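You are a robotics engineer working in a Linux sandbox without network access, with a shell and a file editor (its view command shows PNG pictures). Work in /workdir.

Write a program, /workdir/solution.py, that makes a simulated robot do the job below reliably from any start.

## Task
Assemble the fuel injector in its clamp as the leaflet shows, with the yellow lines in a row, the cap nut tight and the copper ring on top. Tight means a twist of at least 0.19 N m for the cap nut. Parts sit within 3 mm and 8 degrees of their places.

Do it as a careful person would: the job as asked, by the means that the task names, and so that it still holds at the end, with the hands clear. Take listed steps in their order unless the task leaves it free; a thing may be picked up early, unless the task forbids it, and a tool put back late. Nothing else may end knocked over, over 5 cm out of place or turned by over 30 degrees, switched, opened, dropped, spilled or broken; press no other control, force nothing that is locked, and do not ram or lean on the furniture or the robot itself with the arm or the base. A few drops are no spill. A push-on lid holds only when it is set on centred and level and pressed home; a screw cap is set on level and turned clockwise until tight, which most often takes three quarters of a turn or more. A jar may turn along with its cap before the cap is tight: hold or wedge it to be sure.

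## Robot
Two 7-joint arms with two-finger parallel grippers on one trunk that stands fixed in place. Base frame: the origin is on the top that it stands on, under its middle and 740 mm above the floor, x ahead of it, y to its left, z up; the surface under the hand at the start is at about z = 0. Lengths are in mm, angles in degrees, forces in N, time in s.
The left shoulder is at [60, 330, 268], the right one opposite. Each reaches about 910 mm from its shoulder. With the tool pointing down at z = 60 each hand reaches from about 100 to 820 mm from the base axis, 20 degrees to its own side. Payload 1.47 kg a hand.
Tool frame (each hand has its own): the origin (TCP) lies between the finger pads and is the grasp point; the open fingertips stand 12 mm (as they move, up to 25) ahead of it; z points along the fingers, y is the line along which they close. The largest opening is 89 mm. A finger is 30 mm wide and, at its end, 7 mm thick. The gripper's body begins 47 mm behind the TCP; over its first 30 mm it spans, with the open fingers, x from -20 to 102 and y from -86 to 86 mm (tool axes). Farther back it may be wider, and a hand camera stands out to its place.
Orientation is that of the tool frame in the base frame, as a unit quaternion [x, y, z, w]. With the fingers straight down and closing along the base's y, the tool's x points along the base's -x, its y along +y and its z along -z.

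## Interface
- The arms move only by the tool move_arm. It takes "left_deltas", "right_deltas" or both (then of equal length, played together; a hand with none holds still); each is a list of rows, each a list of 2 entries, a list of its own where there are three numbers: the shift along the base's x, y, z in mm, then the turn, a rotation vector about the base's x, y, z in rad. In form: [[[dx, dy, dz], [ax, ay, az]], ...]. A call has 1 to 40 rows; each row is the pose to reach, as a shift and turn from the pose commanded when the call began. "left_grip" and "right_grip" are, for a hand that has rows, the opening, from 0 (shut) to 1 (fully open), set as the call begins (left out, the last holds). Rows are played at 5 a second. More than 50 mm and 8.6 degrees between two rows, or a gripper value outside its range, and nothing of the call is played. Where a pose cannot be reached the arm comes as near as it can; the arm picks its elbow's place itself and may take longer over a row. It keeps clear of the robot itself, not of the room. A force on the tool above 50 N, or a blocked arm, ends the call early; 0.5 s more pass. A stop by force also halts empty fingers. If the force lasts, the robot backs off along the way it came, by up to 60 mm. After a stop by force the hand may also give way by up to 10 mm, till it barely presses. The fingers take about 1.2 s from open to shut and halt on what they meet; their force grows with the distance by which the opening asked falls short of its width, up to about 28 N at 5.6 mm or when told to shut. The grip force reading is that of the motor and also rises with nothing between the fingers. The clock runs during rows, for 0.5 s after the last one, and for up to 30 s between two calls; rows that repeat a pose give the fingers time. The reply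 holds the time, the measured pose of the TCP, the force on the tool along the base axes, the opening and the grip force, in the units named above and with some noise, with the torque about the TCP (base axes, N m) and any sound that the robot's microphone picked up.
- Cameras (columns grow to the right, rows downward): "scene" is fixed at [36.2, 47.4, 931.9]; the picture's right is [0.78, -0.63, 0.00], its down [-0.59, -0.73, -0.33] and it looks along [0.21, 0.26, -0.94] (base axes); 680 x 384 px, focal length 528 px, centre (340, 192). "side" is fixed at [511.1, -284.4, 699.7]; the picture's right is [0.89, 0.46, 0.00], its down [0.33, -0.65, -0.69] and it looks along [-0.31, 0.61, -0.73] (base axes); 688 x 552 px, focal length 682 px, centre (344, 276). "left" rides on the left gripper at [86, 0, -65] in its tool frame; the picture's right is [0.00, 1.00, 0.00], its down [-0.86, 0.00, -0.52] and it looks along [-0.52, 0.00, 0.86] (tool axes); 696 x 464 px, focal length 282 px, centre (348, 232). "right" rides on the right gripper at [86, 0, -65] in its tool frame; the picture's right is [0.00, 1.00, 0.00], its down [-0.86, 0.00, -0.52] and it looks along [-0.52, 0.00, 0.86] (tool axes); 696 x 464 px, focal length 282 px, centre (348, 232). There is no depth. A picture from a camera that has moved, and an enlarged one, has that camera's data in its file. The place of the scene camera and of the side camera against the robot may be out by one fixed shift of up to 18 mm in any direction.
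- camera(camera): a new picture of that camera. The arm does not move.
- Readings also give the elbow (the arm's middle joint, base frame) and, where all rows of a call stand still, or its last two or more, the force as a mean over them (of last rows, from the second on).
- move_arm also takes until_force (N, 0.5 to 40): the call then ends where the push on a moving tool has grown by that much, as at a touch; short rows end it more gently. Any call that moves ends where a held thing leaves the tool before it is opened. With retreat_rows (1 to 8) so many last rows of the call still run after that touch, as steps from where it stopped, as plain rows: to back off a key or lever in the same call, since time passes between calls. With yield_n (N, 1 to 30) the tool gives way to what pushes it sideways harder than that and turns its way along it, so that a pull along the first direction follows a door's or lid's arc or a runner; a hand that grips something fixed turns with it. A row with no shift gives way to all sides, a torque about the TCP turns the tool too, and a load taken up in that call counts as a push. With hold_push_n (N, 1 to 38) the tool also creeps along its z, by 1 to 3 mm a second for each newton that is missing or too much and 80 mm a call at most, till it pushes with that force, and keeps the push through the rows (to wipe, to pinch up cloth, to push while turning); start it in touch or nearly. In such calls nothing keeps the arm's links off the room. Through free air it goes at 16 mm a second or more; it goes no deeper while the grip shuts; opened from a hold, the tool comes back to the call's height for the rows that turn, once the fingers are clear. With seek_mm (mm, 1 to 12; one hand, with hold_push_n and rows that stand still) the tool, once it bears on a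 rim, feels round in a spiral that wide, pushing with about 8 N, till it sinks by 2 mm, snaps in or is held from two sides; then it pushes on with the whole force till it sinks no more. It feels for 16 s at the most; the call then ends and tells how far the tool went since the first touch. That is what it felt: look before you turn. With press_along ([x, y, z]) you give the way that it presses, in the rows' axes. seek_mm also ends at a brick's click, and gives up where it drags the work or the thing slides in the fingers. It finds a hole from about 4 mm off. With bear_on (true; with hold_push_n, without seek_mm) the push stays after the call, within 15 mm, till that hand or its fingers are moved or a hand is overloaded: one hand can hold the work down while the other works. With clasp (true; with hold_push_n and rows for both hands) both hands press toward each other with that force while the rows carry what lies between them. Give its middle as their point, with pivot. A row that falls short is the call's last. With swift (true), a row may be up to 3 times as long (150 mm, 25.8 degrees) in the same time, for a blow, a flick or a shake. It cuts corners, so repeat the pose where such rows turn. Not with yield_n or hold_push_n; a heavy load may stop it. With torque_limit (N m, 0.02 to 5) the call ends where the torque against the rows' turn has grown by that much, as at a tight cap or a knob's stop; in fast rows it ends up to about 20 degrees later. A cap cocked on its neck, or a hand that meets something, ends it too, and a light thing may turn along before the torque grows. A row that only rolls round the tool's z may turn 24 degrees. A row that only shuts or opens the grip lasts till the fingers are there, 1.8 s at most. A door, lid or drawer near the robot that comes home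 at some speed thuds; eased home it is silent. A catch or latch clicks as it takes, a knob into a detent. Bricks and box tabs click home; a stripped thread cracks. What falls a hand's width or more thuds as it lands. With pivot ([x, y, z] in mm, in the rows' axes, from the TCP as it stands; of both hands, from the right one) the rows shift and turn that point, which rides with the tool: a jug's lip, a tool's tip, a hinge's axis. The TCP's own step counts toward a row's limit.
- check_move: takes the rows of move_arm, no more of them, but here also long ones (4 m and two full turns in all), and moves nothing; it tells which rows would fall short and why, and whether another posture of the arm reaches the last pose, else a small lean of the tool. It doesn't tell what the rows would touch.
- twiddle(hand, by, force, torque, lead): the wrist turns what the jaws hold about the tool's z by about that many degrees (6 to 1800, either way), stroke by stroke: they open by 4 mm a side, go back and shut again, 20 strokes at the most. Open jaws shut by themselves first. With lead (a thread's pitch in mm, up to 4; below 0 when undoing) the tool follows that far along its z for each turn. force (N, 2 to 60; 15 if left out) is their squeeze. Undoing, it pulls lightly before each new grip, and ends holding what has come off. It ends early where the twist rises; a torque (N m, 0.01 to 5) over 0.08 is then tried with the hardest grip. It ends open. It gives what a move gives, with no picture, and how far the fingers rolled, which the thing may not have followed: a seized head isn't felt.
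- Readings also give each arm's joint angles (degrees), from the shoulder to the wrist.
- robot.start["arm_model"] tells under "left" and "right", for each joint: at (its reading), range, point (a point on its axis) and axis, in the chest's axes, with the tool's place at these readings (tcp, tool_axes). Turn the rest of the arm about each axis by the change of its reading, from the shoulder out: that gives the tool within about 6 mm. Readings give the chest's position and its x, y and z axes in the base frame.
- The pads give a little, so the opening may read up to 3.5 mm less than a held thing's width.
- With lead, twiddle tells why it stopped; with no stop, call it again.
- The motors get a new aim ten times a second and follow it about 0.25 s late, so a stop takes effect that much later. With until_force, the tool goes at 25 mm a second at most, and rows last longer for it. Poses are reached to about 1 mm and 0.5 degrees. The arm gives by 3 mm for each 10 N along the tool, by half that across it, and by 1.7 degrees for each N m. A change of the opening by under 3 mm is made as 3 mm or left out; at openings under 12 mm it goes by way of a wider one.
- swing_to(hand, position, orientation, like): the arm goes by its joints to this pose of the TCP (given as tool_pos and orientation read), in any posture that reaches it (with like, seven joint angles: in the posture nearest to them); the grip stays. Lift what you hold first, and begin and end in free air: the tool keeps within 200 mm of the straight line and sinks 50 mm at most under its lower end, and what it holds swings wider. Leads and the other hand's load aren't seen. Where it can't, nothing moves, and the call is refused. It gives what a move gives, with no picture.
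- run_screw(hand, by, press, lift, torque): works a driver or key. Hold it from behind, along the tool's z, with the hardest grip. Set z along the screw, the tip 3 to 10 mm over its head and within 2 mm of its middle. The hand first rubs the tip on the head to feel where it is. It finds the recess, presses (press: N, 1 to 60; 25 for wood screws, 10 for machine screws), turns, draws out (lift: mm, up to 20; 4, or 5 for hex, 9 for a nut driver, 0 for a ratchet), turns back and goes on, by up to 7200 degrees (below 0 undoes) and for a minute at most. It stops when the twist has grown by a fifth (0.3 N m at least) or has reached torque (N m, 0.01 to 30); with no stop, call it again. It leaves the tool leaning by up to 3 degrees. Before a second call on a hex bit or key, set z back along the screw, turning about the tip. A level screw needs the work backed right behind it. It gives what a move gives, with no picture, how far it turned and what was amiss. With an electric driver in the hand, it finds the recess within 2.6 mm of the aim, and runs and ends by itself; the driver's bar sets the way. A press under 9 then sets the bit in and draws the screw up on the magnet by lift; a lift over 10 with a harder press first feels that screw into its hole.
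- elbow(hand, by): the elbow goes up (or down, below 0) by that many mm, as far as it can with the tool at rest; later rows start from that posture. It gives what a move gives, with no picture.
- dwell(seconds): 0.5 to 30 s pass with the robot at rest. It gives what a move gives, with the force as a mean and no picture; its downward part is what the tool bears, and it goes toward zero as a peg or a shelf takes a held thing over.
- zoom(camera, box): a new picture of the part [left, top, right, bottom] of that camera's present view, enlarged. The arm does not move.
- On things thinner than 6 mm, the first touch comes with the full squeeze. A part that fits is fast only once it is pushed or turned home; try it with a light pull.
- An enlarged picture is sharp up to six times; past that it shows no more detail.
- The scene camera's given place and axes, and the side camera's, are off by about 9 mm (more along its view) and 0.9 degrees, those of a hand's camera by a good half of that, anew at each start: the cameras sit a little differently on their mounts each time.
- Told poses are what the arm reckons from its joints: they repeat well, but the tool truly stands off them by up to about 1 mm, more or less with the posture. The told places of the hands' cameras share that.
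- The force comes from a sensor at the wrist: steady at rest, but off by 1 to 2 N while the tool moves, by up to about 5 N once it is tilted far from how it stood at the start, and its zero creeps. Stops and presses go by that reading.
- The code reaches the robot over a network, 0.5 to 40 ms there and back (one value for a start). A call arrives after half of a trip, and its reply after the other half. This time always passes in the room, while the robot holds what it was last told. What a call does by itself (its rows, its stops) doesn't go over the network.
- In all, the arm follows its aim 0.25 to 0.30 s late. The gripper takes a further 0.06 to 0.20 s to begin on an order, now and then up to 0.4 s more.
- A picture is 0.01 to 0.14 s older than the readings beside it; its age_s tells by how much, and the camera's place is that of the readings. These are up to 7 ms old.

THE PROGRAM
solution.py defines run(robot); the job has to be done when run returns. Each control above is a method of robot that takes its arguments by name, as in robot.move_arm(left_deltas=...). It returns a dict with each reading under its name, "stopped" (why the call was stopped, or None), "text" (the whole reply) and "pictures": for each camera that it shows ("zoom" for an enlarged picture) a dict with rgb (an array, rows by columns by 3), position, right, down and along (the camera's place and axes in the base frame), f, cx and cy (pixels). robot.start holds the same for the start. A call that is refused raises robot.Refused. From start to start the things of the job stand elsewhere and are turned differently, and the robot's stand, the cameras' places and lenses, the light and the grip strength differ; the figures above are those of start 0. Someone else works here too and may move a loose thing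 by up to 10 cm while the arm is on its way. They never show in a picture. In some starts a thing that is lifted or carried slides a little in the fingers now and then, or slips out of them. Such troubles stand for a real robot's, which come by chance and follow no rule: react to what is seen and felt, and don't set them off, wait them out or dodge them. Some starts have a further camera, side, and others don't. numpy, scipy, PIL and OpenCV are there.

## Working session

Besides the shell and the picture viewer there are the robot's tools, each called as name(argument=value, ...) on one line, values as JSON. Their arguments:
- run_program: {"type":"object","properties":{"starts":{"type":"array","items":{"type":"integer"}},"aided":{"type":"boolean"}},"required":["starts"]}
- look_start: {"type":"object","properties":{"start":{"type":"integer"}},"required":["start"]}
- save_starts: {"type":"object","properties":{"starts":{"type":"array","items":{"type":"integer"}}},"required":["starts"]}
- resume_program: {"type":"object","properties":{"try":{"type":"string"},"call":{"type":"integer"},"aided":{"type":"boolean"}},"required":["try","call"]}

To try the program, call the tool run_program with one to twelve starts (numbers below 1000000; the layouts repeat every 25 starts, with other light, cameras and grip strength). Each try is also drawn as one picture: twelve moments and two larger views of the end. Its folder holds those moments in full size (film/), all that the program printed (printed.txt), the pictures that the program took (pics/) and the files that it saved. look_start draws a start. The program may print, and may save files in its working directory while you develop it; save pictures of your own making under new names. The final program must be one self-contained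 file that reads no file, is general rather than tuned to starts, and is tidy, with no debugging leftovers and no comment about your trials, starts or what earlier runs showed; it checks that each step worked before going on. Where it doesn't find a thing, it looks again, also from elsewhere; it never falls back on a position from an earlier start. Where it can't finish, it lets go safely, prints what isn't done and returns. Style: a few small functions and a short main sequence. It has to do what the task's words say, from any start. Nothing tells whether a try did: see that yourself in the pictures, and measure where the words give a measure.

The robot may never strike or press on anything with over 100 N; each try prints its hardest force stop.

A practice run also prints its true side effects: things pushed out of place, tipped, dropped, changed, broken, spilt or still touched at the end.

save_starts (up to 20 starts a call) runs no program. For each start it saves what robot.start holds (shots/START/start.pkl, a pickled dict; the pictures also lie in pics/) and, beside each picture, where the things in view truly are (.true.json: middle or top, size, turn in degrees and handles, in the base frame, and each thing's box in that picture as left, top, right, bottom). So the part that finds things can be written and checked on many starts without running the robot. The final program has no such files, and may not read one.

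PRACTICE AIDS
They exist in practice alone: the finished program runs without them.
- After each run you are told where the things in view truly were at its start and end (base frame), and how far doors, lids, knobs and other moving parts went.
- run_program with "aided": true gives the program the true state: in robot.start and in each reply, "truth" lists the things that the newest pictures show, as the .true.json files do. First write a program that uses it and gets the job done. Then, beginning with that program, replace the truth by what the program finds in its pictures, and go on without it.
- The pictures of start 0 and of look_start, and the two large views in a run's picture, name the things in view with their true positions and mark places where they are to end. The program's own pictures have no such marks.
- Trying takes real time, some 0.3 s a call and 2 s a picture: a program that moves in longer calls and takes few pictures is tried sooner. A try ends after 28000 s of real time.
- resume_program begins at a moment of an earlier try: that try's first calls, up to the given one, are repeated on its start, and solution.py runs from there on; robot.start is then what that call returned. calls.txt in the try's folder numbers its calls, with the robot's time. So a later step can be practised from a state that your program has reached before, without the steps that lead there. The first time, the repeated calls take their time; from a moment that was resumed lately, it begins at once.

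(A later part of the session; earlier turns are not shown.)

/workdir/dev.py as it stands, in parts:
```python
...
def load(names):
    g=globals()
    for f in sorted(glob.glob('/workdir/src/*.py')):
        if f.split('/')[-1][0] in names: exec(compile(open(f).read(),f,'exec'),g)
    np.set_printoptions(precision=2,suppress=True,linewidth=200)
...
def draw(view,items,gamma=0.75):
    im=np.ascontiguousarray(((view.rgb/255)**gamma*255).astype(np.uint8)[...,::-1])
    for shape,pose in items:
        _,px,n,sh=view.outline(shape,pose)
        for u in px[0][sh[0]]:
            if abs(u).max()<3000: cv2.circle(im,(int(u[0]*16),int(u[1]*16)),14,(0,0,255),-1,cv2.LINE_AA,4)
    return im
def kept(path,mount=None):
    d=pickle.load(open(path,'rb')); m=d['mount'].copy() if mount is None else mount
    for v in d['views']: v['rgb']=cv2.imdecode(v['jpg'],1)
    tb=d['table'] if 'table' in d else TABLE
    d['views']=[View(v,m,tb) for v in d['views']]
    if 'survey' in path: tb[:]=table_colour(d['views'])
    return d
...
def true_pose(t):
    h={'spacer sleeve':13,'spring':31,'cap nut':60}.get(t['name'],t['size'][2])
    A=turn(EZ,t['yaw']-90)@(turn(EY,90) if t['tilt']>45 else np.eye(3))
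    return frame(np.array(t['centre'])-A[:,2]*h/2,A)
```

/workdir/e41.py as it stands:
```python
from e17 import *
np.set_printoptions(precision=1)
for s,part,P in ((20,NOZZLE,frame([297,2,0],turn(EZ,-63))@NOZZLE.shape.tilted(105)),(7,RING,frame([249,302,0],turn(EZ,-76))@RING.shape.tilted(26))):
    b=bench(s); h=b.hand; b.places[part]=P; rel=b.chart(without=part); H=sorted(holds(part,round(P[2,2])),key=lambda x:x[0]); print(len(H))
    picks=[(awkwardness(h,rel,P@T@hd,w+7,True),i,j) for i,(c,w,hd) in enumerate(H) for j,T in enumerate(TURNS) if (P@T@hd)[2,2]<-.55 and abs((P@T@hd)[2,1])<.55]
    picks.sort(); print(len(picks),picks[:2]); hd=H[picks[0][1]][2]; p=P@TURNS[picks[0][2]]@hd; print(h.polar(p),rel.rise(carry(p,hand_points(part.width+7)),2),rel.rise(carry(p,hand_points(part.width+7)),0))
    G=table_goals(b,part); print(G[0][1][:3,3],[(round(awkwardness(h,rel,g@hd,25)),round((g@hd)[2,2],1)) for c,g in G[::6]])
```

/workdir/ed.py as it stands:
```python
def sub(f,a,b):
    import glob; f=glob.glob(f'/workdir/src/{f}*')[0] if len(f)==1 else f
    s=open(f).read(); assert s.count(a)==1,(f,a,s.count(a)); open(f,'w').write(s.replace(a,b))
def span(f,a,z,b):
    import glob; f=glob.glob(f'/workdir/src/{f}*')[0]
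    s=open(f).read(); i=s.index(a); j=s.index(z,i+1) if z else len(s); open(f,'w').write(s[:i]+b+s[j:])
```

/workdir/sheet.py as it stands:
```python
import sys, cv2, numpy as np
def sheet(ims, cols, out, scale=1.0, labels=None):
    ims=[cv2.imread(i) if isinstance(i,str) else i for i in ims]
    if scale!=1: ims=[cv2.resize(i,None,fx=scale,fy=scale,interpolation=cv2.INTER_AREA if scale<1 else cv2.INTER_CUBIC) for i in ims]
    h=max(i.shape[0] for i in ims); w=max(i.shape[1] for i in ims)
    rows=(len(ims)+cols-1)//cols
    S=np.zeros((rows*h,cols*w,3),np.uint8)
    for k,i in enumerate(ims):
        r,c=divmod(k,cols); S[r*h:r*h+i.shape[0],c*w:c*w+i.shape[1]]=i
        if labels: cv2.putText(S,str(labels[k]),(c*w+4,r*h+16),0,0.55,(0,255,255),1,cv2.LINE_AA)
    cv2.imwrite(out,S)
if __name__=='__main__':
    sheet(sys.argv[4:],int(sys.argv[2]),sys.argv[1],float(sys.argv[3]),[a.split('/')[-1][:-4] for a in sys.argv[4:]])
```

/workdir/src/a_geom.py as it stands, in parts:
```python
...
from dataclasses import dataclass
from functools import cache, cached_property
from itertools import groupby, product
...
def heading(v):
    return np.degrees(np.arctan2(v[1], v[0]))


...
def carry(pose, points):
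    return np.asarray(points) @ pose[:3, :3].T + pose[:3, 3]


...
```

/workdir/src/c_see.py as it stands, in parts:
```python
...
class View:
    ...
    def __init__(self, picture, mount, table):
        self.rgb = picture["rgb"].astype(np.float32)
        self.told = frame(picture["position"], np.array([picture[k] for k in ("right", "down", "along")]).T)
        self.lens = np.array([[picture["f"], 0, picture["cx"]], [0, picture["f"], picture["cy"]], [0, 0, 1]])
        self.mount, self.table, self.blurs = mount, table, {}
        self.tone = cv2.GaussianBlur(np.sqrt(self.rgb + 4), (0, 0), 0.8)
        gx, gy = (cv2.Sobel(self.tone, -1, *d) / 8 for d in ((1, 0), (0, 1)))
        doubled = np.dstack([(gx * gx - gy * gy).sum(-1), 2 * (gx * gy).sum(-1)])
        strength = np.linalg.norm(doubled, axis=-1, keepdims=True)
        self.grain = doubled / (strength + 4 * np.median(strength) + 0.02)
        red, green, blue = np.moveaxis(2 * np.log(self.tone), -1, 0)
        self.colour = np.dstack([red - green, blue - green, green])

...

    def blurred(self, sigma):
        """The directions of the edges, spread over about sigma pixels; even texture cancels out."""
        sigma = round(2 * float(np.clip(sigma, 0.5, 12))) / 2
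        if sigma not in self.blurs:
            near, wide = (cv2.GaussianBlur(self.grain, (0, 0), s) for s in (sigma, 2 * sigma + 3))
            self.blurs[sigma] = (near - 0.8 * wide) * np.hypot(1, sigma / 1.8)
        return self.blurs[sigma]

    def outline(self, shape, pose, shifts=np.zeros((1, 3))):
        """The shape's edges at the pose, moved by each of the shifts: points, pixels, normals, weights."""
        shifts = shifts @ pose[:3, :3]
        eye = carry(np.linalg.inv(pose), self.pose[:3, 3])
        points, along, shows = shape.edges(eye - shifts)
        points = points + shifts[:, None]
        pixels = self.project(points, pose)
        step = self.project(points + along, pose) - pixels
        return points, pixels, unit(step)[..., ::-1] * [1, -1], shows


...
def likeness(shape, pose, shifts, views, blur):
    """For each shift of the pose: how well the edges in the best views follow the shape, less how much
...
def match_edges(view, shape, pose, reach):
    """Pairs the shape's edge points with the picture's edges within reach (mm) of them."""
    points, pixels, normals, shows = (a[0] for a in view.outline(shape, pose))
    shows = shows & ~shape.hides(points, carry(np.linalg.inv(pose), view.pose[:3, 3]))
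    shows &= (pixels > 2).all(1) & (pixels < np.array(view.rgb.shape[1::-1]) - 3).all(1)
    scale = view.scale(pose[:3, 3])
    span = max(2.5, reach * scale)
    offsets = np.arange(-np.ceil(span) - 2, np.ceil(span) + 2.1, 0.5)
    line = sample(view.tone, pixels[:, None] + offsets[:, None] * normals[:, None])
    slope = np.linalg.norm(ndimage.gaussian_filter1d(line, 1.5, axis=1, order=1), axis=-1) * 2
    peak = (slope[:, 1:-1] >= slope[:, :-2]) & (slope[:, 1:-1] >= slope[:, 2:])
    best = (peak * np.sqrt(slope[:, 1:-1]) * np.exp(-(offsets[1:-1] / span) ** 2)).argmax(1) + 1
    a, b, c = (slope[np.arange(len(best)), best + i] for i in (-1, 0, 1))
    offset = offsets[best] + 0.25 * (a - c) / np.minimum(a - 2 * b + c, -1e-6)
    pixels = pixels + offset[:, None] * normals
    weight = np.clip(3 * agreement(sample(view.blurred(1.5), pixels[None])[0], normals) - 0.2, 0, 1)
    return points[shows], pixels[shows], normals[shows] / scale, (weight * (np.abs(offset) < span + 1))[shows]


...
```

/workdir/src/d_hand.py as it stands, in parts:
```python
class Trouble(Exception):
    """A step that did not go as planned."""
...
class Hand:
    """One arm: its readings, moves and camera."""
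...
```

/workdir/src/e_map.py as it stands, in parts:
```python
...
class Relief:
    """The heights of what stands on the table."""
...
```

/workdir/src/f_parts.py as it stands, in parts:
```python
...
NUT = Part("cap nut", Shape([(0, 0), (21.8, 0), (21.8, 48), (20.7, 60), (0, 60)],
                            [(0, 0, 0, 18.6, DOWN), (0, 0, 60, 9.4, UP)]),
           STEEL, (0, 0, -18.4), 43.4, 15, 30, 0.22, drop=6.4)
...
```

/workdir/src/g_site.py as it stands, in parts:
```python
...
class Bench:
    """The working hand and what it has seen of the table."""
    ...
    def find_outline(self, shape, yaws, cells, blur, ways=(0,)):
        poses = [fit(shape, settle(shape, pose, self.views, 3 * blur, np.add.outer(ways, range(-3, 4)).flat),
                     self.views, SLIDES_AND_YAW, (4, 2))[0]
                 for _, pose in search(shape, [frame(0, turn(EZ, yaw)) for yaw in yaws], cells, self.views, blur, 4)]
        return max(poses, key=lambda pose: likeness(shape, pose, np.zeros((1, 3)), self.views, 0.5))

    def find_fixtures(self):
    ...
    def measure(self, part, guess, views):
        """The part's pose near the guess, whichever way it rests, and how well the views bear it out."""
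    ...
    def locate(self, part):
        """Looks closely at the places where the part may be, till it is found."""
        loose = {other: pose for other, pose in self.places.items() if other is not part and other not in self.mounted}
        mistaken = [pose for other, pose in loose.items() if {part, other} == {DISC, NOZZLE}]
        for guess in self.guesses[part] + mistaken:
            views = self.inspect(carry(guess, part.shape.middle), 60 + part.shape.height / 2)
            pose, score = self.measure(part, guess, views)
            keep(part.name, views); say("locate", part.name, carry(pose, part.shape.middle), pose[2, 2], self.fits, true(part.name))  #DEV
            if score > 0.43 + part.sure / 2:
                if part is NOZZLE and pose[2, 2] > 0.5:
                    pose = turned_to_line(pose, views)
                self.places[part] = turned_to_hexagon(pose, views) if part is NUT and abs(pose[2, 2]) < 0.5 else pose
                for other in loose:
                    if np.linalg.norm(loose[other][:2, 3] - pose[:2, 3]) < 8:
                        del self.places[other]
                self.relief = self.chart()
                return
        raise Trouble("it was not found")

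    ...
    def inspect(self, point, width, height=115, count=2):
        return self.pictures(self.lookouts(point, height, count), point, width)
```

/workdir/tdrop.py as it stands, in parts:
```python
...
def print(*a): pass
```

```bash
cd /workdir; ls runs | tail -9; ls runs/040_start77 runs/040_start89 2>&1 | head; ./ev 75 79 81 87 88 90
```

```text
039_start70
040_start75
040_start77
040_start79
040_start81
040_start87
040_start88
040_start89
040_start90
runs/040_start77:
k001_body.pkl
k002_survey.pkl
k003_spacer-sleeve.pkl
k004_hover.pkl
k005_grip.pkl
k006_held.pkl
k007_set.pkl
k008_spring.pkl
k009_hover.pkl
== 75: 1 1 1 1 1 1 1 1 0 1 1 real 1808.99 501
 SLID 187 dowel pin [ 0.4 0.6 -2.8] tilt -1 z 126.7
 SLID 236 dowel pin [-0. 0.4 -2.8] tilt -1 z 126.7
TROUBLE cap nut it is no longer where it was [-74.8 225.7 85.1 -88.1 36. -0.1] 54.7 T158 69 22 t90 y-150 378
== 79: 1 1 1 1 1 1 1 1 1 1 real 1665.66 477
 SLID 183 dowel pin [-1.2 0.1 -2.9] tilt 0 z 128.5
 SLID 268 dowel pin [-0.4 -0.1 -2.3] tilt 0 z 127.0
== 81: 1 1 1 1 1 1 1 1 1 1 real 1742.9 499
 SLID 199 dowel pin [-0.7 0.6 -3.2] tilt 0 z 126.1
 SLID 250 dowel pin [-0.8 -0.4 -2. ] tilt 0 z 129.6
 SLID 251 dowel pin [ 0.1 0.5 -2. ] tilt 0 z 127.6
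== 87: 1 1 1 1 1 1 1 1 1 1 real 1660.74 443
 SLID 132 thrust piece [2. 0.4 1.5] tilt 1 z 195.0
 SLID 191 dowel pin [-1.2 -0.3 -2.5] tilt -1 z 130.0
 SLID 239 dowel pin [-1.6 0.2 -3.3] tilt 0 z 129.1
== 88: 1 1 1 1 1 1 1 1 1 1 real 1657.87 457
 SLID 184 dowel pin [ 0.4 0.6 -3.1] tilt -1 z 126.1
 SLID 239 dowel pin [-0.1 -0.1 -2.7] tilt -1 z 127.1
== 90: 1 1 1 1 1 0 1 1 0 1 1 1 real 2049.04 661
 SLID 189 dowel pin [-0.4 -0.4 -2.7] tilt -1 z 128.5
 SLID 190 dowel pin [ 0. -0. -2.3] tilt -1 z 126.2
 SLID 276 dowel pin [-0.1 0.2 -2.4] tilt 0 z 127.1
 SLID 316 stop disc [ 5.3 -8.8 110. ] tilt 0 z 136.7
 STOP 316 swing_to stopped left hand: the held thing left the tool; the commanded pose is now the measured one
 POSTURE 316 [ 5. -19. -0. 135. 12. 77. 39.] [4.5 -34.2 0.1 161.3 -0.9 70.6 -1.6]
TROUBLE stop disc it slipped out of the fingers [ -3.7 195.9 136.7 -3. -17.8 0.4] 0.0 T231 330 6 t0 y-154 316
 SLID 444 nozzle [109.1 87.2 135.7] tilt 73 z 176.9
 SOUND 444 thud
 STOP 444 swing_to stopped left hand: the held thing left the tool; the commanded pose is now the measured one
TROUBLE nozzle it slipped out of the fingers [-23.4 248.2 176.9 33.6 -3.8 0.8] 0.0 T403 166 15 t102 y-69 444
 RELAID T230 566 14 t106 y149
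 RELAID T229 565 30 t0 y-96
```

```bash
cd /workdir && for s in 77 89; do ls runs/040_start$s | grep -v '^k0' | tr '\n' ' '; ./ev $s; ./lg 170 $s | tail -8; ls -l --time-style=full-iso runs/040_start$s/log.txt; done; free -m; dmesg 2>/dev/null | tail -3
```

```text
log.txt pics printed.txt solution.py == 77: 2 1 1 1 0 
 SLID 184 dowel pin [ 0.3 -0.2 -2.8] tilt -1 z 128.6
 SLID 258 dowel pin [-1.3 -0.2 46.4] tilt 2 z 89.8
 STOP 259 swing_to stopped left hand: the held thing left the tool; the commanded pose is now the measured one
 POSTURE 259 [ 26. -34. -0. 153. 0. 61. 25.] [-3.7 -19.4 0.7 162.1 0.2 37.5 -3.4]
TROUBLE dowel pin it slipped out of the fingers [ 3.1 296.7 89.6 -3.3 -0.1 0.1] 0.0 T355 346 19 t2 y-92;323 177 105 t2 y-100 259
locate dowel pin [356.1 345.9 19.2] 1.0 [1.25] T356 346 19 t0 y-100;323 177 105 t2 y-100
 hover 0.37 [-0.3 0.1] [ 3.1 296.4 43.7 -3.1 0. 0. ] [25.2 -0. 0. ] 0.92
 gripped 4.8 [ 0.1 -0. 0.1 0. -0.2 0. ] [-0.5 0.4 0] 255
 SLID 258 dowel pin [-1.3 -0.2 46.4] tilt 2 z 89.8
 STOP 259 swing_to stopped left hand: the held thing left the tool; the commanded pose is now the measured one
 POSTURE 259 [ 26. -34. -0. 153. 0. 61. 25.] [-3.7 -19.4 0.7 162.1 0.2 37.5 -3.4]
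TROUBLE dowel pin it slipped out of the fingers [ 3.1 296.7 89.6 -3.3 -0.1 0.1] 0.0 T355 346 19 t2 y-92;323 177 105 t2 y-100 259
 set 0.22 [0.2 0.5 0.9] [-0. 0.] T355 346 19 t0 y-92;323 177 105 t2 y-100 269
-rw-r--r-- 1 agent agent 3072 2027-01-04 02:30:59.369551280 +0000 runs/040_start77/log.txt
log.txt pics printed.txt solution.py == 89: 1 1 1 1 1 1 1 1 0 
 SLID 184 dowel pin [-0.6 -0.4 -2.7] tilt -1 z 127.1
 SLID 239 dowel pin [-0.8 0.3 -2.9] tilt -1 z 126.8
 SLID 382 cap nut [-1.2 -0.9 48.1] tilt 0 z 77.3
 STOP 382 move_arm stopped in row 2 left hand: the held thing left the tool; the commanded pose is now the measured one
TROUBLE cap nut it slipped out of the fingers [-39.9 302.7 77.3 -22.4 18.1 0.2] 24.8 T303 118 22 t90 y-151 382
locate cap nut [295.7 130.2 21.8] 0.0 [0.98 0.86 0.6] T295 131 22 t90 y-152
 hover 0.58 [-0.3 0.2] [-39.8 302.4 30.9 -22.4 18. 0. ] [-25.1 -72. 0. ] 23.23
 gripped 44.4 [ 0. 0. -0.1 0. 0.1 0. ] [-0.1 -0.1 1.6] 379
 SLID 382 cap nut [-1.2 -0.9 48.1] tilt 0 z 77.3
 STOP 382 move_arm stopped in row 2 left hand: the held thing left the tool; the commanded pose is now the measured one
TROUBLE cap nut it slipped out of the fingers [-39.9 302.7 77.3 -22.4 18.1 0.2] 24.8 T303 118 22 t90 y-151 382
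 set 0.37 [ 0.2 -0.5 0.2] [0.2 0.1] T303 118 22 t90 y-151 392
locate cap nut [304.5 116.6 21.8] 0.0 [0.58 0.45 0.39] T303 118 22 t90 y-151
-rw-r--r-- 1 agent agent 4680 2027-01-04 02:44:33.285420814 +0000 runs/040_start89/log.txt
               total        used        free      shared  buff/cache   available
Mem:            3984         361        3537          13         314        3622
Swap:              0           0           0
```

```bash
cd /workdir && cat dev.py | head -60; cat e37.py; ls runs/040_start89/*survey* runs/040_start77/*survey*; cat runs/040_start77/printed.txt
```

```text
import glob, pickle, json, sys, time
def load(names):
    g=globals()
    for f in sorted(glob.glob('/workdir/src/*.py')):
        if f.split('/')[-1][0] in names: exec(compile(open(f).read(),f,'exec'),g)
    np.set_printoptions(precision=2,suppress=True,linewidth=200)
from sheet import sheet
def truth(s):
    T={}
    for c in ('scene','left','right','side'):
        try: L=json.load(open(f'/workdir/shots/{s%25}/pics/000_{c}.true.json'))['things']
        except FileNotFoundError: continue
        for t in L: T[(t['name'],tuple(t['centre']))]=t
    return list(T.values())
def draw(view,items,gamma=0.75):
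    im=np.ascontiguousarray(((view.rgb/255)**gamma*255).astype(np.uint8)[...,::-1])
    for shape,pose in items:
        _,px,n,sh=view.outline(shape,pose)
        for u in px[0][sh[0]]:
            if abs(u).max()<3000: cv2.circle(im,(int(u[0]*16),int(u[1]*16)),14,(0,0,255),-1,cv2.LINE_AA,4)
    return im
def kept(path,mount=None):
    d=pickle.load(open(path,'rb')); m=d['mount'].copy() if mount is None else mount
    for v in d['views']: v['rgb']=cv2.imdecode(v['jpg'],1)
    tb=d['table'] if 'table' in d else TABLE
    d['views']=[View(v,m,tb) for v in d['views']]
    if 'survey' in path: tb[:]=table_colour(d['views'])
    return d
import numpy; TABLE=numpy.zeros(3); SC={}
def say(*a): pass
def keep(*a,**k): pass
def true(n): pass
def datasets(pat='runs/02[456]_*'):
    for d in sorted(glob.glob(pat),key=lambda d:int(d.split('start')[1])):
        s=int(d.split('start')[1]); m=pickle.load(open(sorted(glob.glob(d+'/k*body.pkl'))[-1],'rb'))['mount']
        L=open(d+'/log.txt').read().split('body [')[1].replace(']',' ').split(); B=frame([float(x) for x in L[:3]],turn(EZ,float(L[3])))
        yield s,d,m,B
def true_pose(t):
    h={'spacer sleeve':13,'spring':31,'cap nut':60}.get(t['name'],t['size'][2])
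    A=turn(EZ,t['yaw']-90)@(turn(EY,90) if t['tilt']>45 else np.eye(3))
    return frame(np.array(t['centre'])-A[:,2]*h/2,A)
import dev; dev.load('abcdefgh'); from dev import *
np.set_printoptions(precision=1)
class R: start=pickle.load(open('shots/0/start.pkl','rb'))
for d in sys.argv[1:]:
    L=[l for l in open(d+'/log.txt').read().split('\n') if l.startswith('body [')][-1][6:].replace(']',' ').split(); B=frame([float(x) for x in L[:3]],turn(EZ,float(L[3])))
    F=sorted(glob.glob(d+'/k*.pkl')); first=None; last=None; o=[]; seen=set()
    for f in F:
        if 'grip' in f: last=pickle.load(open(f,'rb'))['part']
        if 'survey' not in f: continue
        if first is None: first=kept(f)['views']; continue
        if last is None or last in seen: continue
        seen.add(last); k=kept(f); part=PARTS[last]; t0=time.time()
        b=Bench(Hand(R,'left')); b.views=k['views']; b.first_views=first; b.hull=Relief.carved(b.views); b.body=B; b.find_fixtures(); b.guesses={part:b.newcomers(part)}
        T=np.array([t['centre'] for t in k['truth'][part.name]])
        o.append('%s z%d t%d %s'%(part.name[-6:],T[:,2].min(),max(t['tilt'] for t in k['truth'][part.name]),[int(np.linalg.norm((T-carry(g,part.shape.middle))[:,:2],axis=1).min()) for g in b.guesses[part]])+str([int(100*x) for x in b.scores]))
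    print(d,'t%d'%(time.time()-t0),' | '.join(o).replace(',',''))
runs/040_start77/k002_survey.pkl
runs/040_start77/k027_survey.pkl
runs/040_start89/k002_survey.pkl
runs/040_start89/k047_survey.pkl
The dowel pin: it slipped out of the fingers.
```

```bash
cd /workdir && python - <<'E'
from ed import *
sub('a','from functools import cache, cached_property','from functools import cache, cached_property, lru_cache')
sub('c','''        self.rgb = picture["rgb"].astype(np.float32)
''','''        self.rgb = picture["rgb"]  #DEV
''')
sub('c','''        self.mount, self.table, self.blurs = mount, table, {}
        self.tone = cv2.GaussianBlur(np.sqrt(self.rgb + 4), (0, 0), 0.8)''','''        self.mount, self.table = mount, table
        self.tone = cv2.GaussianBlur(np.sqrt(np.float32(picture["rgb"]) + 4), (0, 0), 0.8)''')
span('c','    def blurred(self, sigma):','    def outline(','''    @lru_cache(maxsize=16)
    def spread(self, sigma):
        near, wide = (cv2.GaussianBlur(self.grain, (0, 0), s) for s in (sigma, 2 * sigma + 3))
        return (near - 0.8 * wide) * np.float32(np.hypot(1, sigma / 1.8))

    def blurred(self, sigma):
        """The directions of the edges, spread over about sigma pixels; even texture cancels out."""
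        return self.spread(round(2 * float(np.clip(sigma, 0.5, 12))) / 2)

''')
sub('c','view.rgb.shape[1::-1]','view.tone.shape[1::-1]')
E
python e41.py runs/040_start89 NUT; python - <<'E'
import dev; dev.load('abcdefgh'); from dev import *
class R: start=pickle.load(open('shots/0/start.pkl','rb'))
b=Bench(Hand(R,'left')); b.fixtures=Relief(); b.astray=None; ims=[]
for f in sorted(glob.glob('runs/040_start89/k*cap-nut.pkl')):
    k=kept(f); p,s=b.measure(NUT,true_pose(k['truth']['cap nut'][0]),k['views']); print(carry(p,NUT.shape.middle),heading(p[:3,2]),s,k['truth']['cap nut'][0]['centre'],k['truth']['cap nut'][0]['yaw'])
    ims.append(np.hstack([cv2.resize(draw(v,[(NUT.shape,p)]),(522,348)) for v in k['views']]))
cv2.imwrite('v/a.png',np.vstack(ims))
E
```

```text
start rss 105 peak 105 cpu 0.5
survey rss 296 peak 332 cpu 33.2
survey rss 386 peak 426 cpu 59.9
0.5685090562986701 [np.float64(0.57), np.float64(0.44), np.float64(0.33)]
measure rss 392 peak 426 cpu 70.9
[295.71 130.23  21.8 ] 117.8684986255622 0.9587127008607613 [295.0, 131.0, 22.0] -152.0
[303.81 117.84  21.8 ] 119.223874938769 0.8541188840426763 [303.0, 118.0, 22.0] -151.0
```

View /workdir/v/a.png

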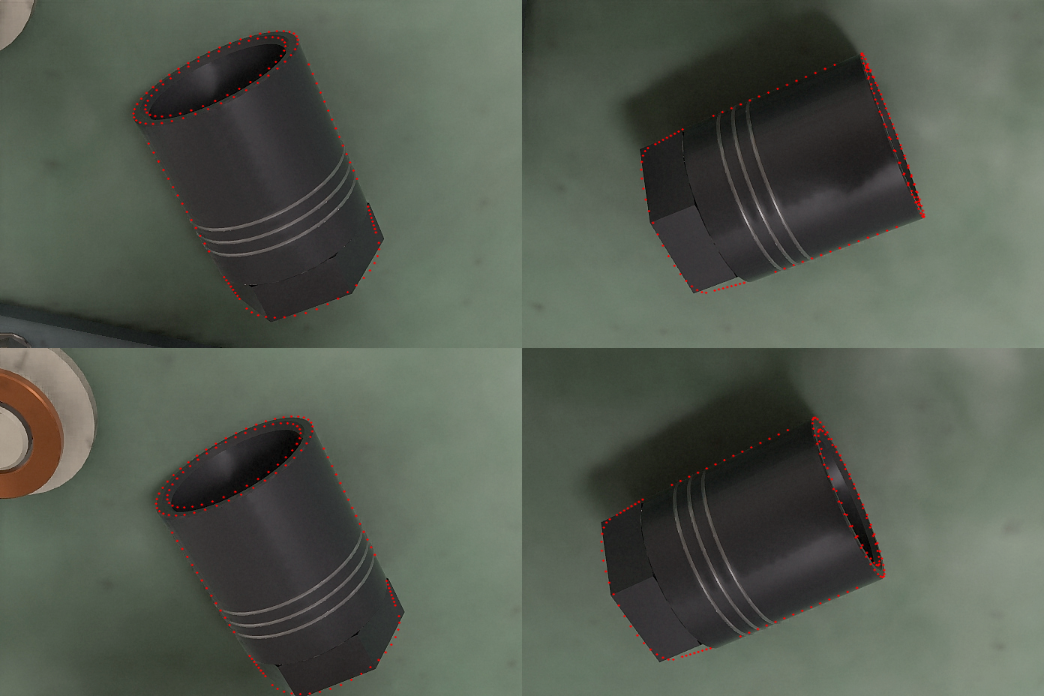

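```bash
cd /workdir && python - <<'E'
from ed import *
sub('g','''            views = self.inspect(carry(guess, part.shape.middle), 60 + part.shape.height / 2)
            pose, score = self.measure(part, guess, views)
''','''            middle = carry(guess, part.shape.middle)
            views = self.inspect(middle, 60 + part.shape.height / 2)
            pose, score = self.measure(part, guess, views)
            if np.linalg.norm(carry(pose, part.shape.middle) - middle) > 6:
                pose, score = self.measure(part, pose, views)
''')
sub('g','''        return max(poses, key=lambda pose: likeness(shape, pose, np.zeros((1, 3)), self.views, 0.5))
''','''        if not poses:
            raise Trouble("the parts holder or the leaflet was not found")
        return max(poses, key=lambda pose: likeness(shape, pose, np.zeros((1, 3)), self.views, 0.5))
''')
E
./mk
```

```text
(no output)
```

run_program(starts=[102,114,91,93,94,95,96,99], aided=true)

```text
start 102: the program ran to its end; ended at 634 s after 445 calls; force stops 0; side effects: none; picture: runs/041_start102/film.png
truly, at the start (base frame, mm): spacer sleeve middle [331.0, 503.0, 7.0], turned 90.0 degrees; spring middle [232.0, 384.0, 16.0], turned 73.0 degrees; thrust piece middle [193.0, 140.0, 10.0], turned -82.0 degrees; dowel pin middle [356.0, 346.0, 19.0], turned -100.0 degrees; dowel pin middle [348.0, 297.0, 19.0], turned -100.0 degrees; stop disc middle [400.0, 67.0, 6.0], turned 54.0 degrees; nozzle needle middle [364.0, 395.0, 31.0], turned -100.0 degrees; nozzle middle [434.0, 141.0, 30.0], turned -60.0 degrees; copper ring middle [135.0, 58.0, 18.0], turned -55.0 degrees; cap nut middle [151.0, -79.0, 22.0], turned -110.0 degrees; injector leaflet middle [574.0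, 178.0, 133.0], turned -90.0 degrees; parts holder middle [384.0, 341.0, 14.0], turned -100.0 degrees; ring peg middle [135.0, 58.0, 11.0], turned -55.0 degrees; valve bonnet middle [339.0, -222.0, 23.0], turned -91.0 degrees
truly, at the end (base frame, mm): spacer sleeve middle [327.0, 189.0, 51.0], turned 19.0 degrees; spring middle [327.0, 188.0, 73.0], turned 27.0 degrees; thrust piece middle [327.0, 188.0, 90.0], turned -53.0 degrees; dowel pin middle [323.0, 200.0, 105.0], turned -101.0 degrees; dowel pin middle [323.0, 176.0, 105.0], turned -101.0 degrees; stop disc middle [327.0, 188.0, 106.0], turned -91.0 degrees; nozzle needle middle [327.0, 188.0, 127.0], turned -146.0 degrees; nozzle middle [327.0, 188.0, 142.0], turned -90.0 degrees; copper ring middle [327.0, 188.0, 144.0], turned -13.0 degrees; cap nut middle [327.0, 188.0, 112.0], turned -135.0 degrees; injector leaflet middle [574.0, 178.0, 133.0], turned -90.0 degrees; parts holder middle [384.0, 341.0, 14.0], turned -100.0 degrees; new disc middle [326.0, -357.0, 37.0], turned -91.0 degrees; ring peg middle [135.0, 58.0, 11.0], turned -55.0 degrees; valve bonnet middle [339.0, -222.0, 23.0], turned -91.0 degrees; corroded disc middle [448.0, -264.0, 37.0], turned -91.0 degrees
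The injector is assembled and its cap nut is tight.

start 114: the program ran to its end; ended at 687 s after 488 calls; force stops 0; side effects: none; picture: runs/041_start114/film.png
truly, at the start (base frame, mm): spacer sleeve middle [399.0, 160.0, 7.0], turned 16.0 degrees; spring middle [390.0, 200.0, 16.0], turned -169.0 degrees; thrust piece middle [326.0, 319.0, 20.0], turned 161.0 degrees; dowel pin middle [291.0, 478.0, 19.0], turned -133.0 degrees; dowel pin middle [257.0, 441.0, 19.0], turned -133.0 degrees; stop disc middle [209.0, 316.0, 6.0], turned -38.0 degrees; nozzle needle middle [325.0, 514.0, 31.0], turned -133.0 degrees; nozzle middle [417.0, 365.0, 30.0], turned 170.0 degrees; copper ring middle [377.0, 89.0, 18.0], turned -115.0 degrees; cap nut middle [295.0, 131.0, 22.0], turned -152.0 degrees; parts holder middle [312.0, 459.0, 14.0], turned -133.0 degrees; ring peg middle [377.0, 89.0, 11.0], turned -115.0 degrees; valve bonnet middle [285.0, -149.0, 23.0], turned -101.0 degrees; injector leaflet middle [614.0, 285.0, 133.0], turned -99.0 degrees; corroded disc middle [386.0, -209.0, 37.0], turned -101.0 degrees
truly, at the end (base frame, mm): spacer sleeve middle [341.0, 258.0, 51.0], turned 50.0 degrees; spring middle [340.0, 258.0, 73.0], turned -151.0 degrees; thrust piece middle [340.0, 258.0, 90.0], turned 63.0 degrees; dowel pin middle [339.0, 270.0, 105.0], turned -174.0 degrees; dowel pin middle [334.0, 247.0, 105.0], turned -175.0 degrees; stop disc middle [341.0, 258.0, 106.0], turned -99.0 degrees; nozzle needle middle [341.0, 258.0, 127.0], turned -174.0 degrees; nozzle middle [341.0, 258.0, 142.0], turned -101.0 degrees; copper ring middle [341.0, 258.0, 144.0], turned -95.0 degrees; cap nut middle [341.0, 258.0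, 112.0], turned -121.0 degrees; ring peg middle [377.0, 89.0, 11.0], turned -115.0 degrees; injector leaflet middle [614.0, 285.0, 133.0], turned -99.0 degrees; parts holder middle [312.0, 459.0, 14.0], turned -133.0 degrees; valve leaflet middle [497.0, -504.0, 133.0], turned -101.0 degrees; new disc middle [250.0, -280.0, 37.0], turned -101.0 degrees; corroded disc middle [386.0, -209.0, 37.0], turned -101.0 degrees
The injector is assembled and its cap nut is tight.

start 91: the program ran to its end; ended at 1254 s after 810 calls; force stops 0; side effects: none; picture: runs/041_start91/film.png
truly, at the start (base frame, mm): spacer sleeve middle [496.0, 532.0, 7.0], turned -2.0 degrees; spring middle [522.0, 210.0, 16.0], turned -96.0 degrees; thrust piece middle [512.0, 90.0, 10.0], turned -39.0 degrees; dowel pin middle [313.0, 410.0, 19.0], turned -126.0 degrees; stop disc middle [515.0, 258.0, 6.0], turned 102.0 degrees; nozzle needle middle [342.0, 451.0, 31.0], turned -126.0 degrees; nozzle middle [369.0, 117.0, 30.0], turned 100.0 degrees; copper ring middle [256.0, 11.0, 18.0], turned -132.0 degrees; cap nut middle [269.0, 130.0, 22.0], turned 154.0 degrees; injector leaflet middle [648.0, 124.0, 133.0], turned -99.0 degrees; parts holder middle [335.0, 394.0, 14.0], turned -126.0 degrees; ring peg middle [256.0, 11.0, 11.0], turned -132.0 degrees; valve bonnet middle [345.0, -174.0, 23.0], turned -100.0 degrees; corroded disc middle [447.0, -232.0, 37.0], turned -100.0 degrees
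truly, at the end (base frame, mm): spacer sleeve middle [393.0, 233.0, 51.0], turned -51.0 degrees; spring middle [393.0, 234.0, 73.0], turned -43.0 degrees; thrust piece middle [393.0, 234.0, 90.0], turned 91.0 degrees; dowel pin middle [391.0, 246.0, 105.0], turned -153.0 degrees; stop disc middle [393.0, 234.0, 106.0], turned 81.0 degrees; nozzle needle middle [394.0, 234.0, 127.0], turned -166.0 degrees; nozzle middle [394.0, 234.0, 142.0], turned -100.0 degrees; copper ring middle [394.0, 234.0, 144.0], turned -84.0 degrees; cap nut middle [393.0, 234.0, 112.0], turned -93.0 degrees; parts holder middle [335.0, 394.0, 14.0], turned -126.0 degrees; injector leaflet middle [649.0, 124.0, 133.0], turned -99.0 degrees; new disc middle [313.0, -306.0, 37.0], turned -100.0 degrees; ring peg middle [256.0, 11.0, 11.0], turned -132.0 degrees; valve leaflet middle [564.0, -525.0, 133.0], turned -100.0 degrees; corroded disc middle [447.0, -232.0, 37.0], turned -100.0 degrees; valve bonnet middle [345.0, -174.0, 23.0], turned -100.0 degrees
The thrust piece: it is no longer where it was.
The thrust piece: it would not go in.
The dowel pin: it slipped out of the fingers.
The dowel pin: it slipped out of the fingers.
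The stop disc: it slipped out of the fingers.
The injector is assembled and its cap nut is tight.

start 93: the program ran to its end; ended at 625 s after 445 calls; force stops 0; side effects: none; picture: runs/041_start93/film.png
truly, at the start (base frame, mm): spacer sleeve middle [373.0, 284.0, 7.0], turned 57.0 degrees; spring middle [419.0, 454.0, 16.0], turned 28.0 degrees; thrust piece middle [423.0, 164.0, 10.0], turned 11.0 degrees; dowel pin middle [171.0, 465.0, 19.0], turned -116.0 degrees; stop disc middle [435.0, 313.0, 6.0], turned -19.0 degrees; nozzle needle middle [215.0, 555.0, 31.0], turned -116.0 degrees; nozzle middle [195.0, 355.0, 30.0], turned -6.0 degrees; copper ring middle [238.0, 161.0, 18.0], turned -109.0 degrees; cap nut middle [191.0, 246.0, 22.0], turned 60.0 degrees; injector leaflet middle [575.0, 215.0, 133.0], turned -93.0 degrees; corroded disc middle [393.0, -131.0, 37.0], turned -95.0 degrees; valve bonnet middle [287.0, -82.0, 23.0], turned -95.0 degrees; ring peg middle [238.0, 161.0, 11.0], turned -109.0 degrees; new disc middle [265.0, -215.0, 37.0], turned -95.0 degrees
truly, at the end (base frame, mm): spacer sleeve middle [303.0, 328.0, 51.0], turned 79.0 degrees; spring middle [303.0, 328.0, 73.0], turned -2.0 degrees; thrust piece middle [303.0, 328.0, 90.0], turned 52.0 degrees; stop disc middle [303.0, 328.0, 106.0], turned -93.0 degrees; nozzle needle middle [303.0, 329.0, 127.0], turned -180.0 degrees; nozzle middle [303.0, 328.0, 142.0], turned -94.0 degrees; copper ring middle [304.0, 329.0, 144.0], turned -73.0 degrees; cap nut middle [303.0, 328.0, 112.0], turned 161.0 degrees; ring peg middle [238.0, 161.0, 11.0], turned -109.0 degrees; parts holder middle [218.0, 498.0, 14.0], turned -116.0 degrees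; valve leaflet middle [532.0, -415.0, 133.0], turned -95.0 degrees; injector leaflet middle [575.0, 215.0, 133.0], turned -93.0 degrees; new disc middle [265.0, -215.0, 37.0], turned -95.0 degrees; scrap tray middle [242.0, -595.0, 15.0], turned -95.0 degrees; corroded disc middle [393.0, -131.0, 37.0], turned -95.0 degrees
The injector is assembled and its cap nut is tight.

start 94: the program ran to its end; ended at 806 s after 550 calls; force stops 0; side effects: none; picture: runs/041_start94/film.png
truly, at the start (base frame, mm): spacer sleeve middle [416.0, 442.0, 7.0], turned -83.0 degrees; spring middle [176.0, 543.0, 16.0], turned -42.0 degrees; thrust piece middle [213.0, 154.0, 10.0], turned -123.0 degrees; dowel pin middle [288.0, 504.0, 19.0], turned -110.0 degrees; dowel pin middle [271.0, 457.0, 19.0], turned -110.0 degrees; stop disc middle [338.0, 204.0, 6.0], turned 158.0 degrees; nozzle needle middle [305.0, 551.0, 31.0], turned -110.0 degrees; nozzle middle [288.0, 146.0, 30.0], turned 76.0 degrees; copper ring middle [245.0, 59.0, 18.0], turned -67.0 degrees; cap nut middle [171.0, 382.0, 22.0], turned 129.0 degrees; ring peg middle [245.0, 59.0, 11.0], turned -67.0 degrees; valve bonnet middle [283.0, -96.0, 23.0], turned -94.0 degrees; corroded disc middle [390.0, -142.0, 37.0], turned -94.0 degrees; injector leaflet middle [556.0, 288.0, 133.0], turned -91.0 degrees; new disc middle [265.0, -230.0, 37.0], turned -94.0 degrees
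truly, at the end (base frame, mm): spacer sleeve middle [289.0, 315.0, 51.0], turned -149.0 degrees; thrust piece middle [289.0, 315.0, 90.0], turned -84.0 degrees; dowel pin middle [286.0, 327.0, 105.0], turned -144.0 degrees; stop disc middle [289.0, 315.0, 106.0], turned -95.0 degrees; nozzle needle middle [289.0, 315.0, 127.0], turned -159.0 degrees; nozzle middle [289.0, 315.0, 142.0], turned -97.0 degrees; copper ring middle [288.0, 315.0, 144.0], turned -18.0 degrees; cap nut middle [289.0, 315.0, 112.0], turned 13.0 degrees; parts holder middle [314.0, 495.0, 14.0], turned -110.0 degrees; injector leaflet middle [556.0, 288.0, 133.0], turned -91.0 degrees; valve leaflet middle [537.0, -422.0, 133.0], turned -94.0 degrees; ring peg middle [244.0, 59.0, 11.0], turned -67.0 degrees; new disc middle [265.0, -230.0, 37.0], turned -94.0 degrees; scrap tray middle [251.0, -610.0, 15.0], turned -94.0 degrees; corroded disc middle [390.0, -142.0, 37.0], turned -94.0 degrees
The copper ring: it was not found.
The copper ring: it was not found.
The injector is assembled and its cap nut is tight.

start 95: the program ran to its end; ended at 643 s after 459 calls; force stops 0; side effects: none; picture: runs/041_start95/film.png
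truly, at the start (base frame, mm): spacer sleeve middle [383.0, 472.0, 23.0], turned -16.0 degrees; spring middle [199.0, 597.0, 16.0], turned -90.0 degrees; thrust piece middle [212.0, 368.0, 10.0], turned -64.0 degrees; dowel pin middle [306.0, 541.0, 19.0], turned -83.0 degrees; dowel pin middle [311.0, 491.0, 19.0], turned -83.0 degrees; stop disc middle [208.0, 295.0, 6.0], turned 122.0 degrees; nozzle needle middle [300.0, 590.0, 31.0], turned -83.0 degrees; nozzle middle [326.0, 163.0, 30.0], turned -70.0 degrees; copper ring middle [225.0, 223.0, 18.0], turned -108.0 degrees; cap nut middle [391.0, 407.0, 22.0], turned -118.0 degrees; valve bonnet middle [317.0, -75.0, 23.0], turned -91.0 degrees; corroded disc middle [426.0, -117.0, 37.0], turned -91.0 degrees; ring peg middle [225.0, 223.0, 11.0], turned -108.0 degrees; injector leaflet middle [562.0, 249.0, 133.0], turned -93.0 degrees; new disc middle [305.0, -210.0, 37.0], turned -91.0 degrees; parts holder middle [333.0, 544.0, 14.0], turned -83.0 degrees
truly, at the end (base frame, mm): spacer sleeve middle [303.0, 334.0, 51.0], turned -91.0 degrees; thrust piece middle [303.0, 335.0, 90.0], turned -79.0 degrees; dowel pin middle [299.0, 347.0, 105.0], turned -129.0 degrees; dowel pin middle [299.0, 323.0, 105.0], turned -114.0 degrees; stop disc middle [303.0, 335.0, 106.0], turned -91.0 degrees; nozzle middle [303.0, 335.0, 142.0], turned -90.0 degrees; copper ring middle [304.0, 335.0, 144.0], turned -77.0 degrees; cap nut middle [303.0, 335.0, 112.0], turned -104.0 degrees; ring peg middle [225.0, 223.0, 11.0], turned -108.0 degrees; injector leaflet middle [562.0, 249.0, 133.0], turned -93.0 degrees; parts holder middle [333.0, 544.0, 14.0], turned -83.0 degrees; valve leaflet middle [586.0, -390.0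, 133.0], turned -91.0 degrees; new disc middle [305.0, -210.0, 37.0], turned -91.0 degrees; scrap tray middle [309.0, -590.0, 15.0], turned -91.0 degrees
The injector is assembled and its cap nut is tight.

start 96: the program ran to its end; ended at 665 s after 479 calls; force stops 0; side effects: none; picture: runs/041_start96/film.png
truly, at the start (base frame, mm): spacer sleeve middle [192.0, 543.0, 7.0], turned 160.0 degrees; spring middle [177.0, 278.0, 16.0], turned 56.0 degrees; thrust piece middle [359.0, 269.0, 10.0], turned -99.0 degrees; dowel pin middle [304.0, 523.0, 19.0], turned -104.0 degrees; dowel pin middle [291.0, 475.0, 19.0], turned -104.0 degrees; stop disc middle [135.0, 158.0, 6.0], turned 76.0 degrees; nozzle needle middle [316.0, 571.0, 31.0], turned -104.0 degrees; nozzle middle [244.0, 211.0, 30.0], turned -66.0 degrees; copper ring middle [317.0, 194.0, 18.0], turned -104.0 degrees; cap nut middle [132.0, 86.0, 22.0], turned -72.0 degrees; corroded disc middle [405.0, -111.0, 37.0], turned -92.0 degrees; valve bonnet middle [296.0, -68.0, 23.0], turned -92.0 degrees; ring peg middle [317.0, 194.0, 11.0], turned -104.0 degrees; injector leaflet middle [538.0, 310.0, 133.0], turned -92.0 degrees; new disc middle [282.0, -203.0, 37.0], turned -92.0 degrees
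truly, at the end (base frame, mm): spring middle [290.0, 342.0, 73.0], turned 73.0 degrees; thrust piece middle [289.0, 342.0, 90.0], turned -73.0 degrees; dowel pin middle [286.0, 355.0, 105.0], turned -151.0 degrees; dowel pin middle [284.0, 331.0, 105.0], turned -135.0 degrees; stop disc middle [289.0, 343.0, 106.0], turned -92.0 degrees; nozzle needle middle [289.0, 343.0, 127.0], turned -150.0 degrees; nozzle middle [289.0, 343.0, 142.0], turned -93.0 degrees; copper ring middle [289.0, 343.0, 144.0], turned -77.0 degrees; cap nut middle [289.0, 342.0, 112.0], turned -32.0 degrees; ring peg middle [317.0, 194.0, 11.0], turned -104.0 degrees; injector leaflet middle [538.0, 310.0, 133.0], turned -92.0 degrees; parts holder middle [331.0, 516.0, 14.0], turned -104.0 degrees; valve leaflet middle [560.0, -387.0, 133.0], turned -92.0 degrees; new disc middle [282.0, -203.0, 37.0], turned -92.0 degrees; scrap tray middle [280.0, -583.0, 15.0], turned -92.0 degrees; corroded disc middle [405.0, -111.0, 37.0], turned -92.0 degrees
The injector is assembled and its cap nut is tight.

start 99: the program ran to its end; ended at 900 s after 577 calls; force stops 0; side effects: none; picture: runs/041_start99/film.png
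truly, at the start (base frame, mm): spacer sleeve middle [414.0, 276.0, 7.0], turned -1.0 degrees; spring middle [343.0, 432.0, 16.0], turned 37.0 degrees; thrust piece middle [389.0, 442.0, 10.0], turned -45.0 degrees; dowel pin middle [219.0, 501.0, 19.0], turned -78.0 degrees; dowel pin middle [229.0, 452.0, 19.0], turned -78.0 degrees; stop disc middle [160.0, 301.0, 6.0], turned 139.0 degrees; nozzle needle middle [209.0, 550.0, 31.0], turned -78.0 degrees; nozzle middle [161.0, 414.0, 30.0], turned 118.0 degrees; copper ring middle [372.0, 184.0, 18.0], turned -72.0 degrees; cap nut middle [136.0, 212.0, 22.0], turned 9.0 degrees; corroded disc middle [475.0, -89.0, 37.0], turned -82.0 degrees; valve bonnet middle [360.0, -65.0, 23.0], turned -82.0 degrees; ring peg middle [372.0, 184.0, 11.0], turned -72.0 degrees; new disc middle [370.0, -200.0, 37.0], turned -82.0 degrees; injector leaflet middle [530.0, 384.0, 133.0], turned -81.0 degrees
truly, at the end (base frame, mm): spacer sleeve middle [283.0, 338.0, 51.0], turned 152.0 degrees; spring middle [282.0, 337.0, 73.0], turned 33.0 degrees; thrust piece middle [283.0, 337.0, 90.0], turned -95.0 degrees; dowel pin middle [277.0, 349.0, 105.0], turned -115.0 degrees; dowel pin middle [280.0, 325.0, 105.0], turned -98.0 degrees; stop disc middle [282.0, 338.0, 106.0], turned -82.0 degrees; nozzle needle middle [283.0, 338.0, 127.0], turned -132.0 degrees; nozzle middle [283.0, 338.0, 142.0], turned -82.0 degrees; copper ring middle [283.0, 338.0, 144.0], turned -36.0 degrees; cap nut middle [282.0, 338.0, 112.0], turned 28.0 degrees; injector leaflet middle [530.0, 384.0, 133.0], turned -81.0 degrees; parts holder middle [246.0, 506.0, 14.0], turned -78.0 degrees; ring peg middle [372.0, 184.0, 11.0], turned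 -72.0 degrees; new disc middle [370.0, -200.0, 37.0], turned -82.0 degrees; scrap tray middle [434.0, -575.0, 15.0], turned -82.0 degrees
The stop disc: the arm met something on its way.
The stop disc: the fingers cannot get at it.
The injector is assembled and its cap nut is tight.
```

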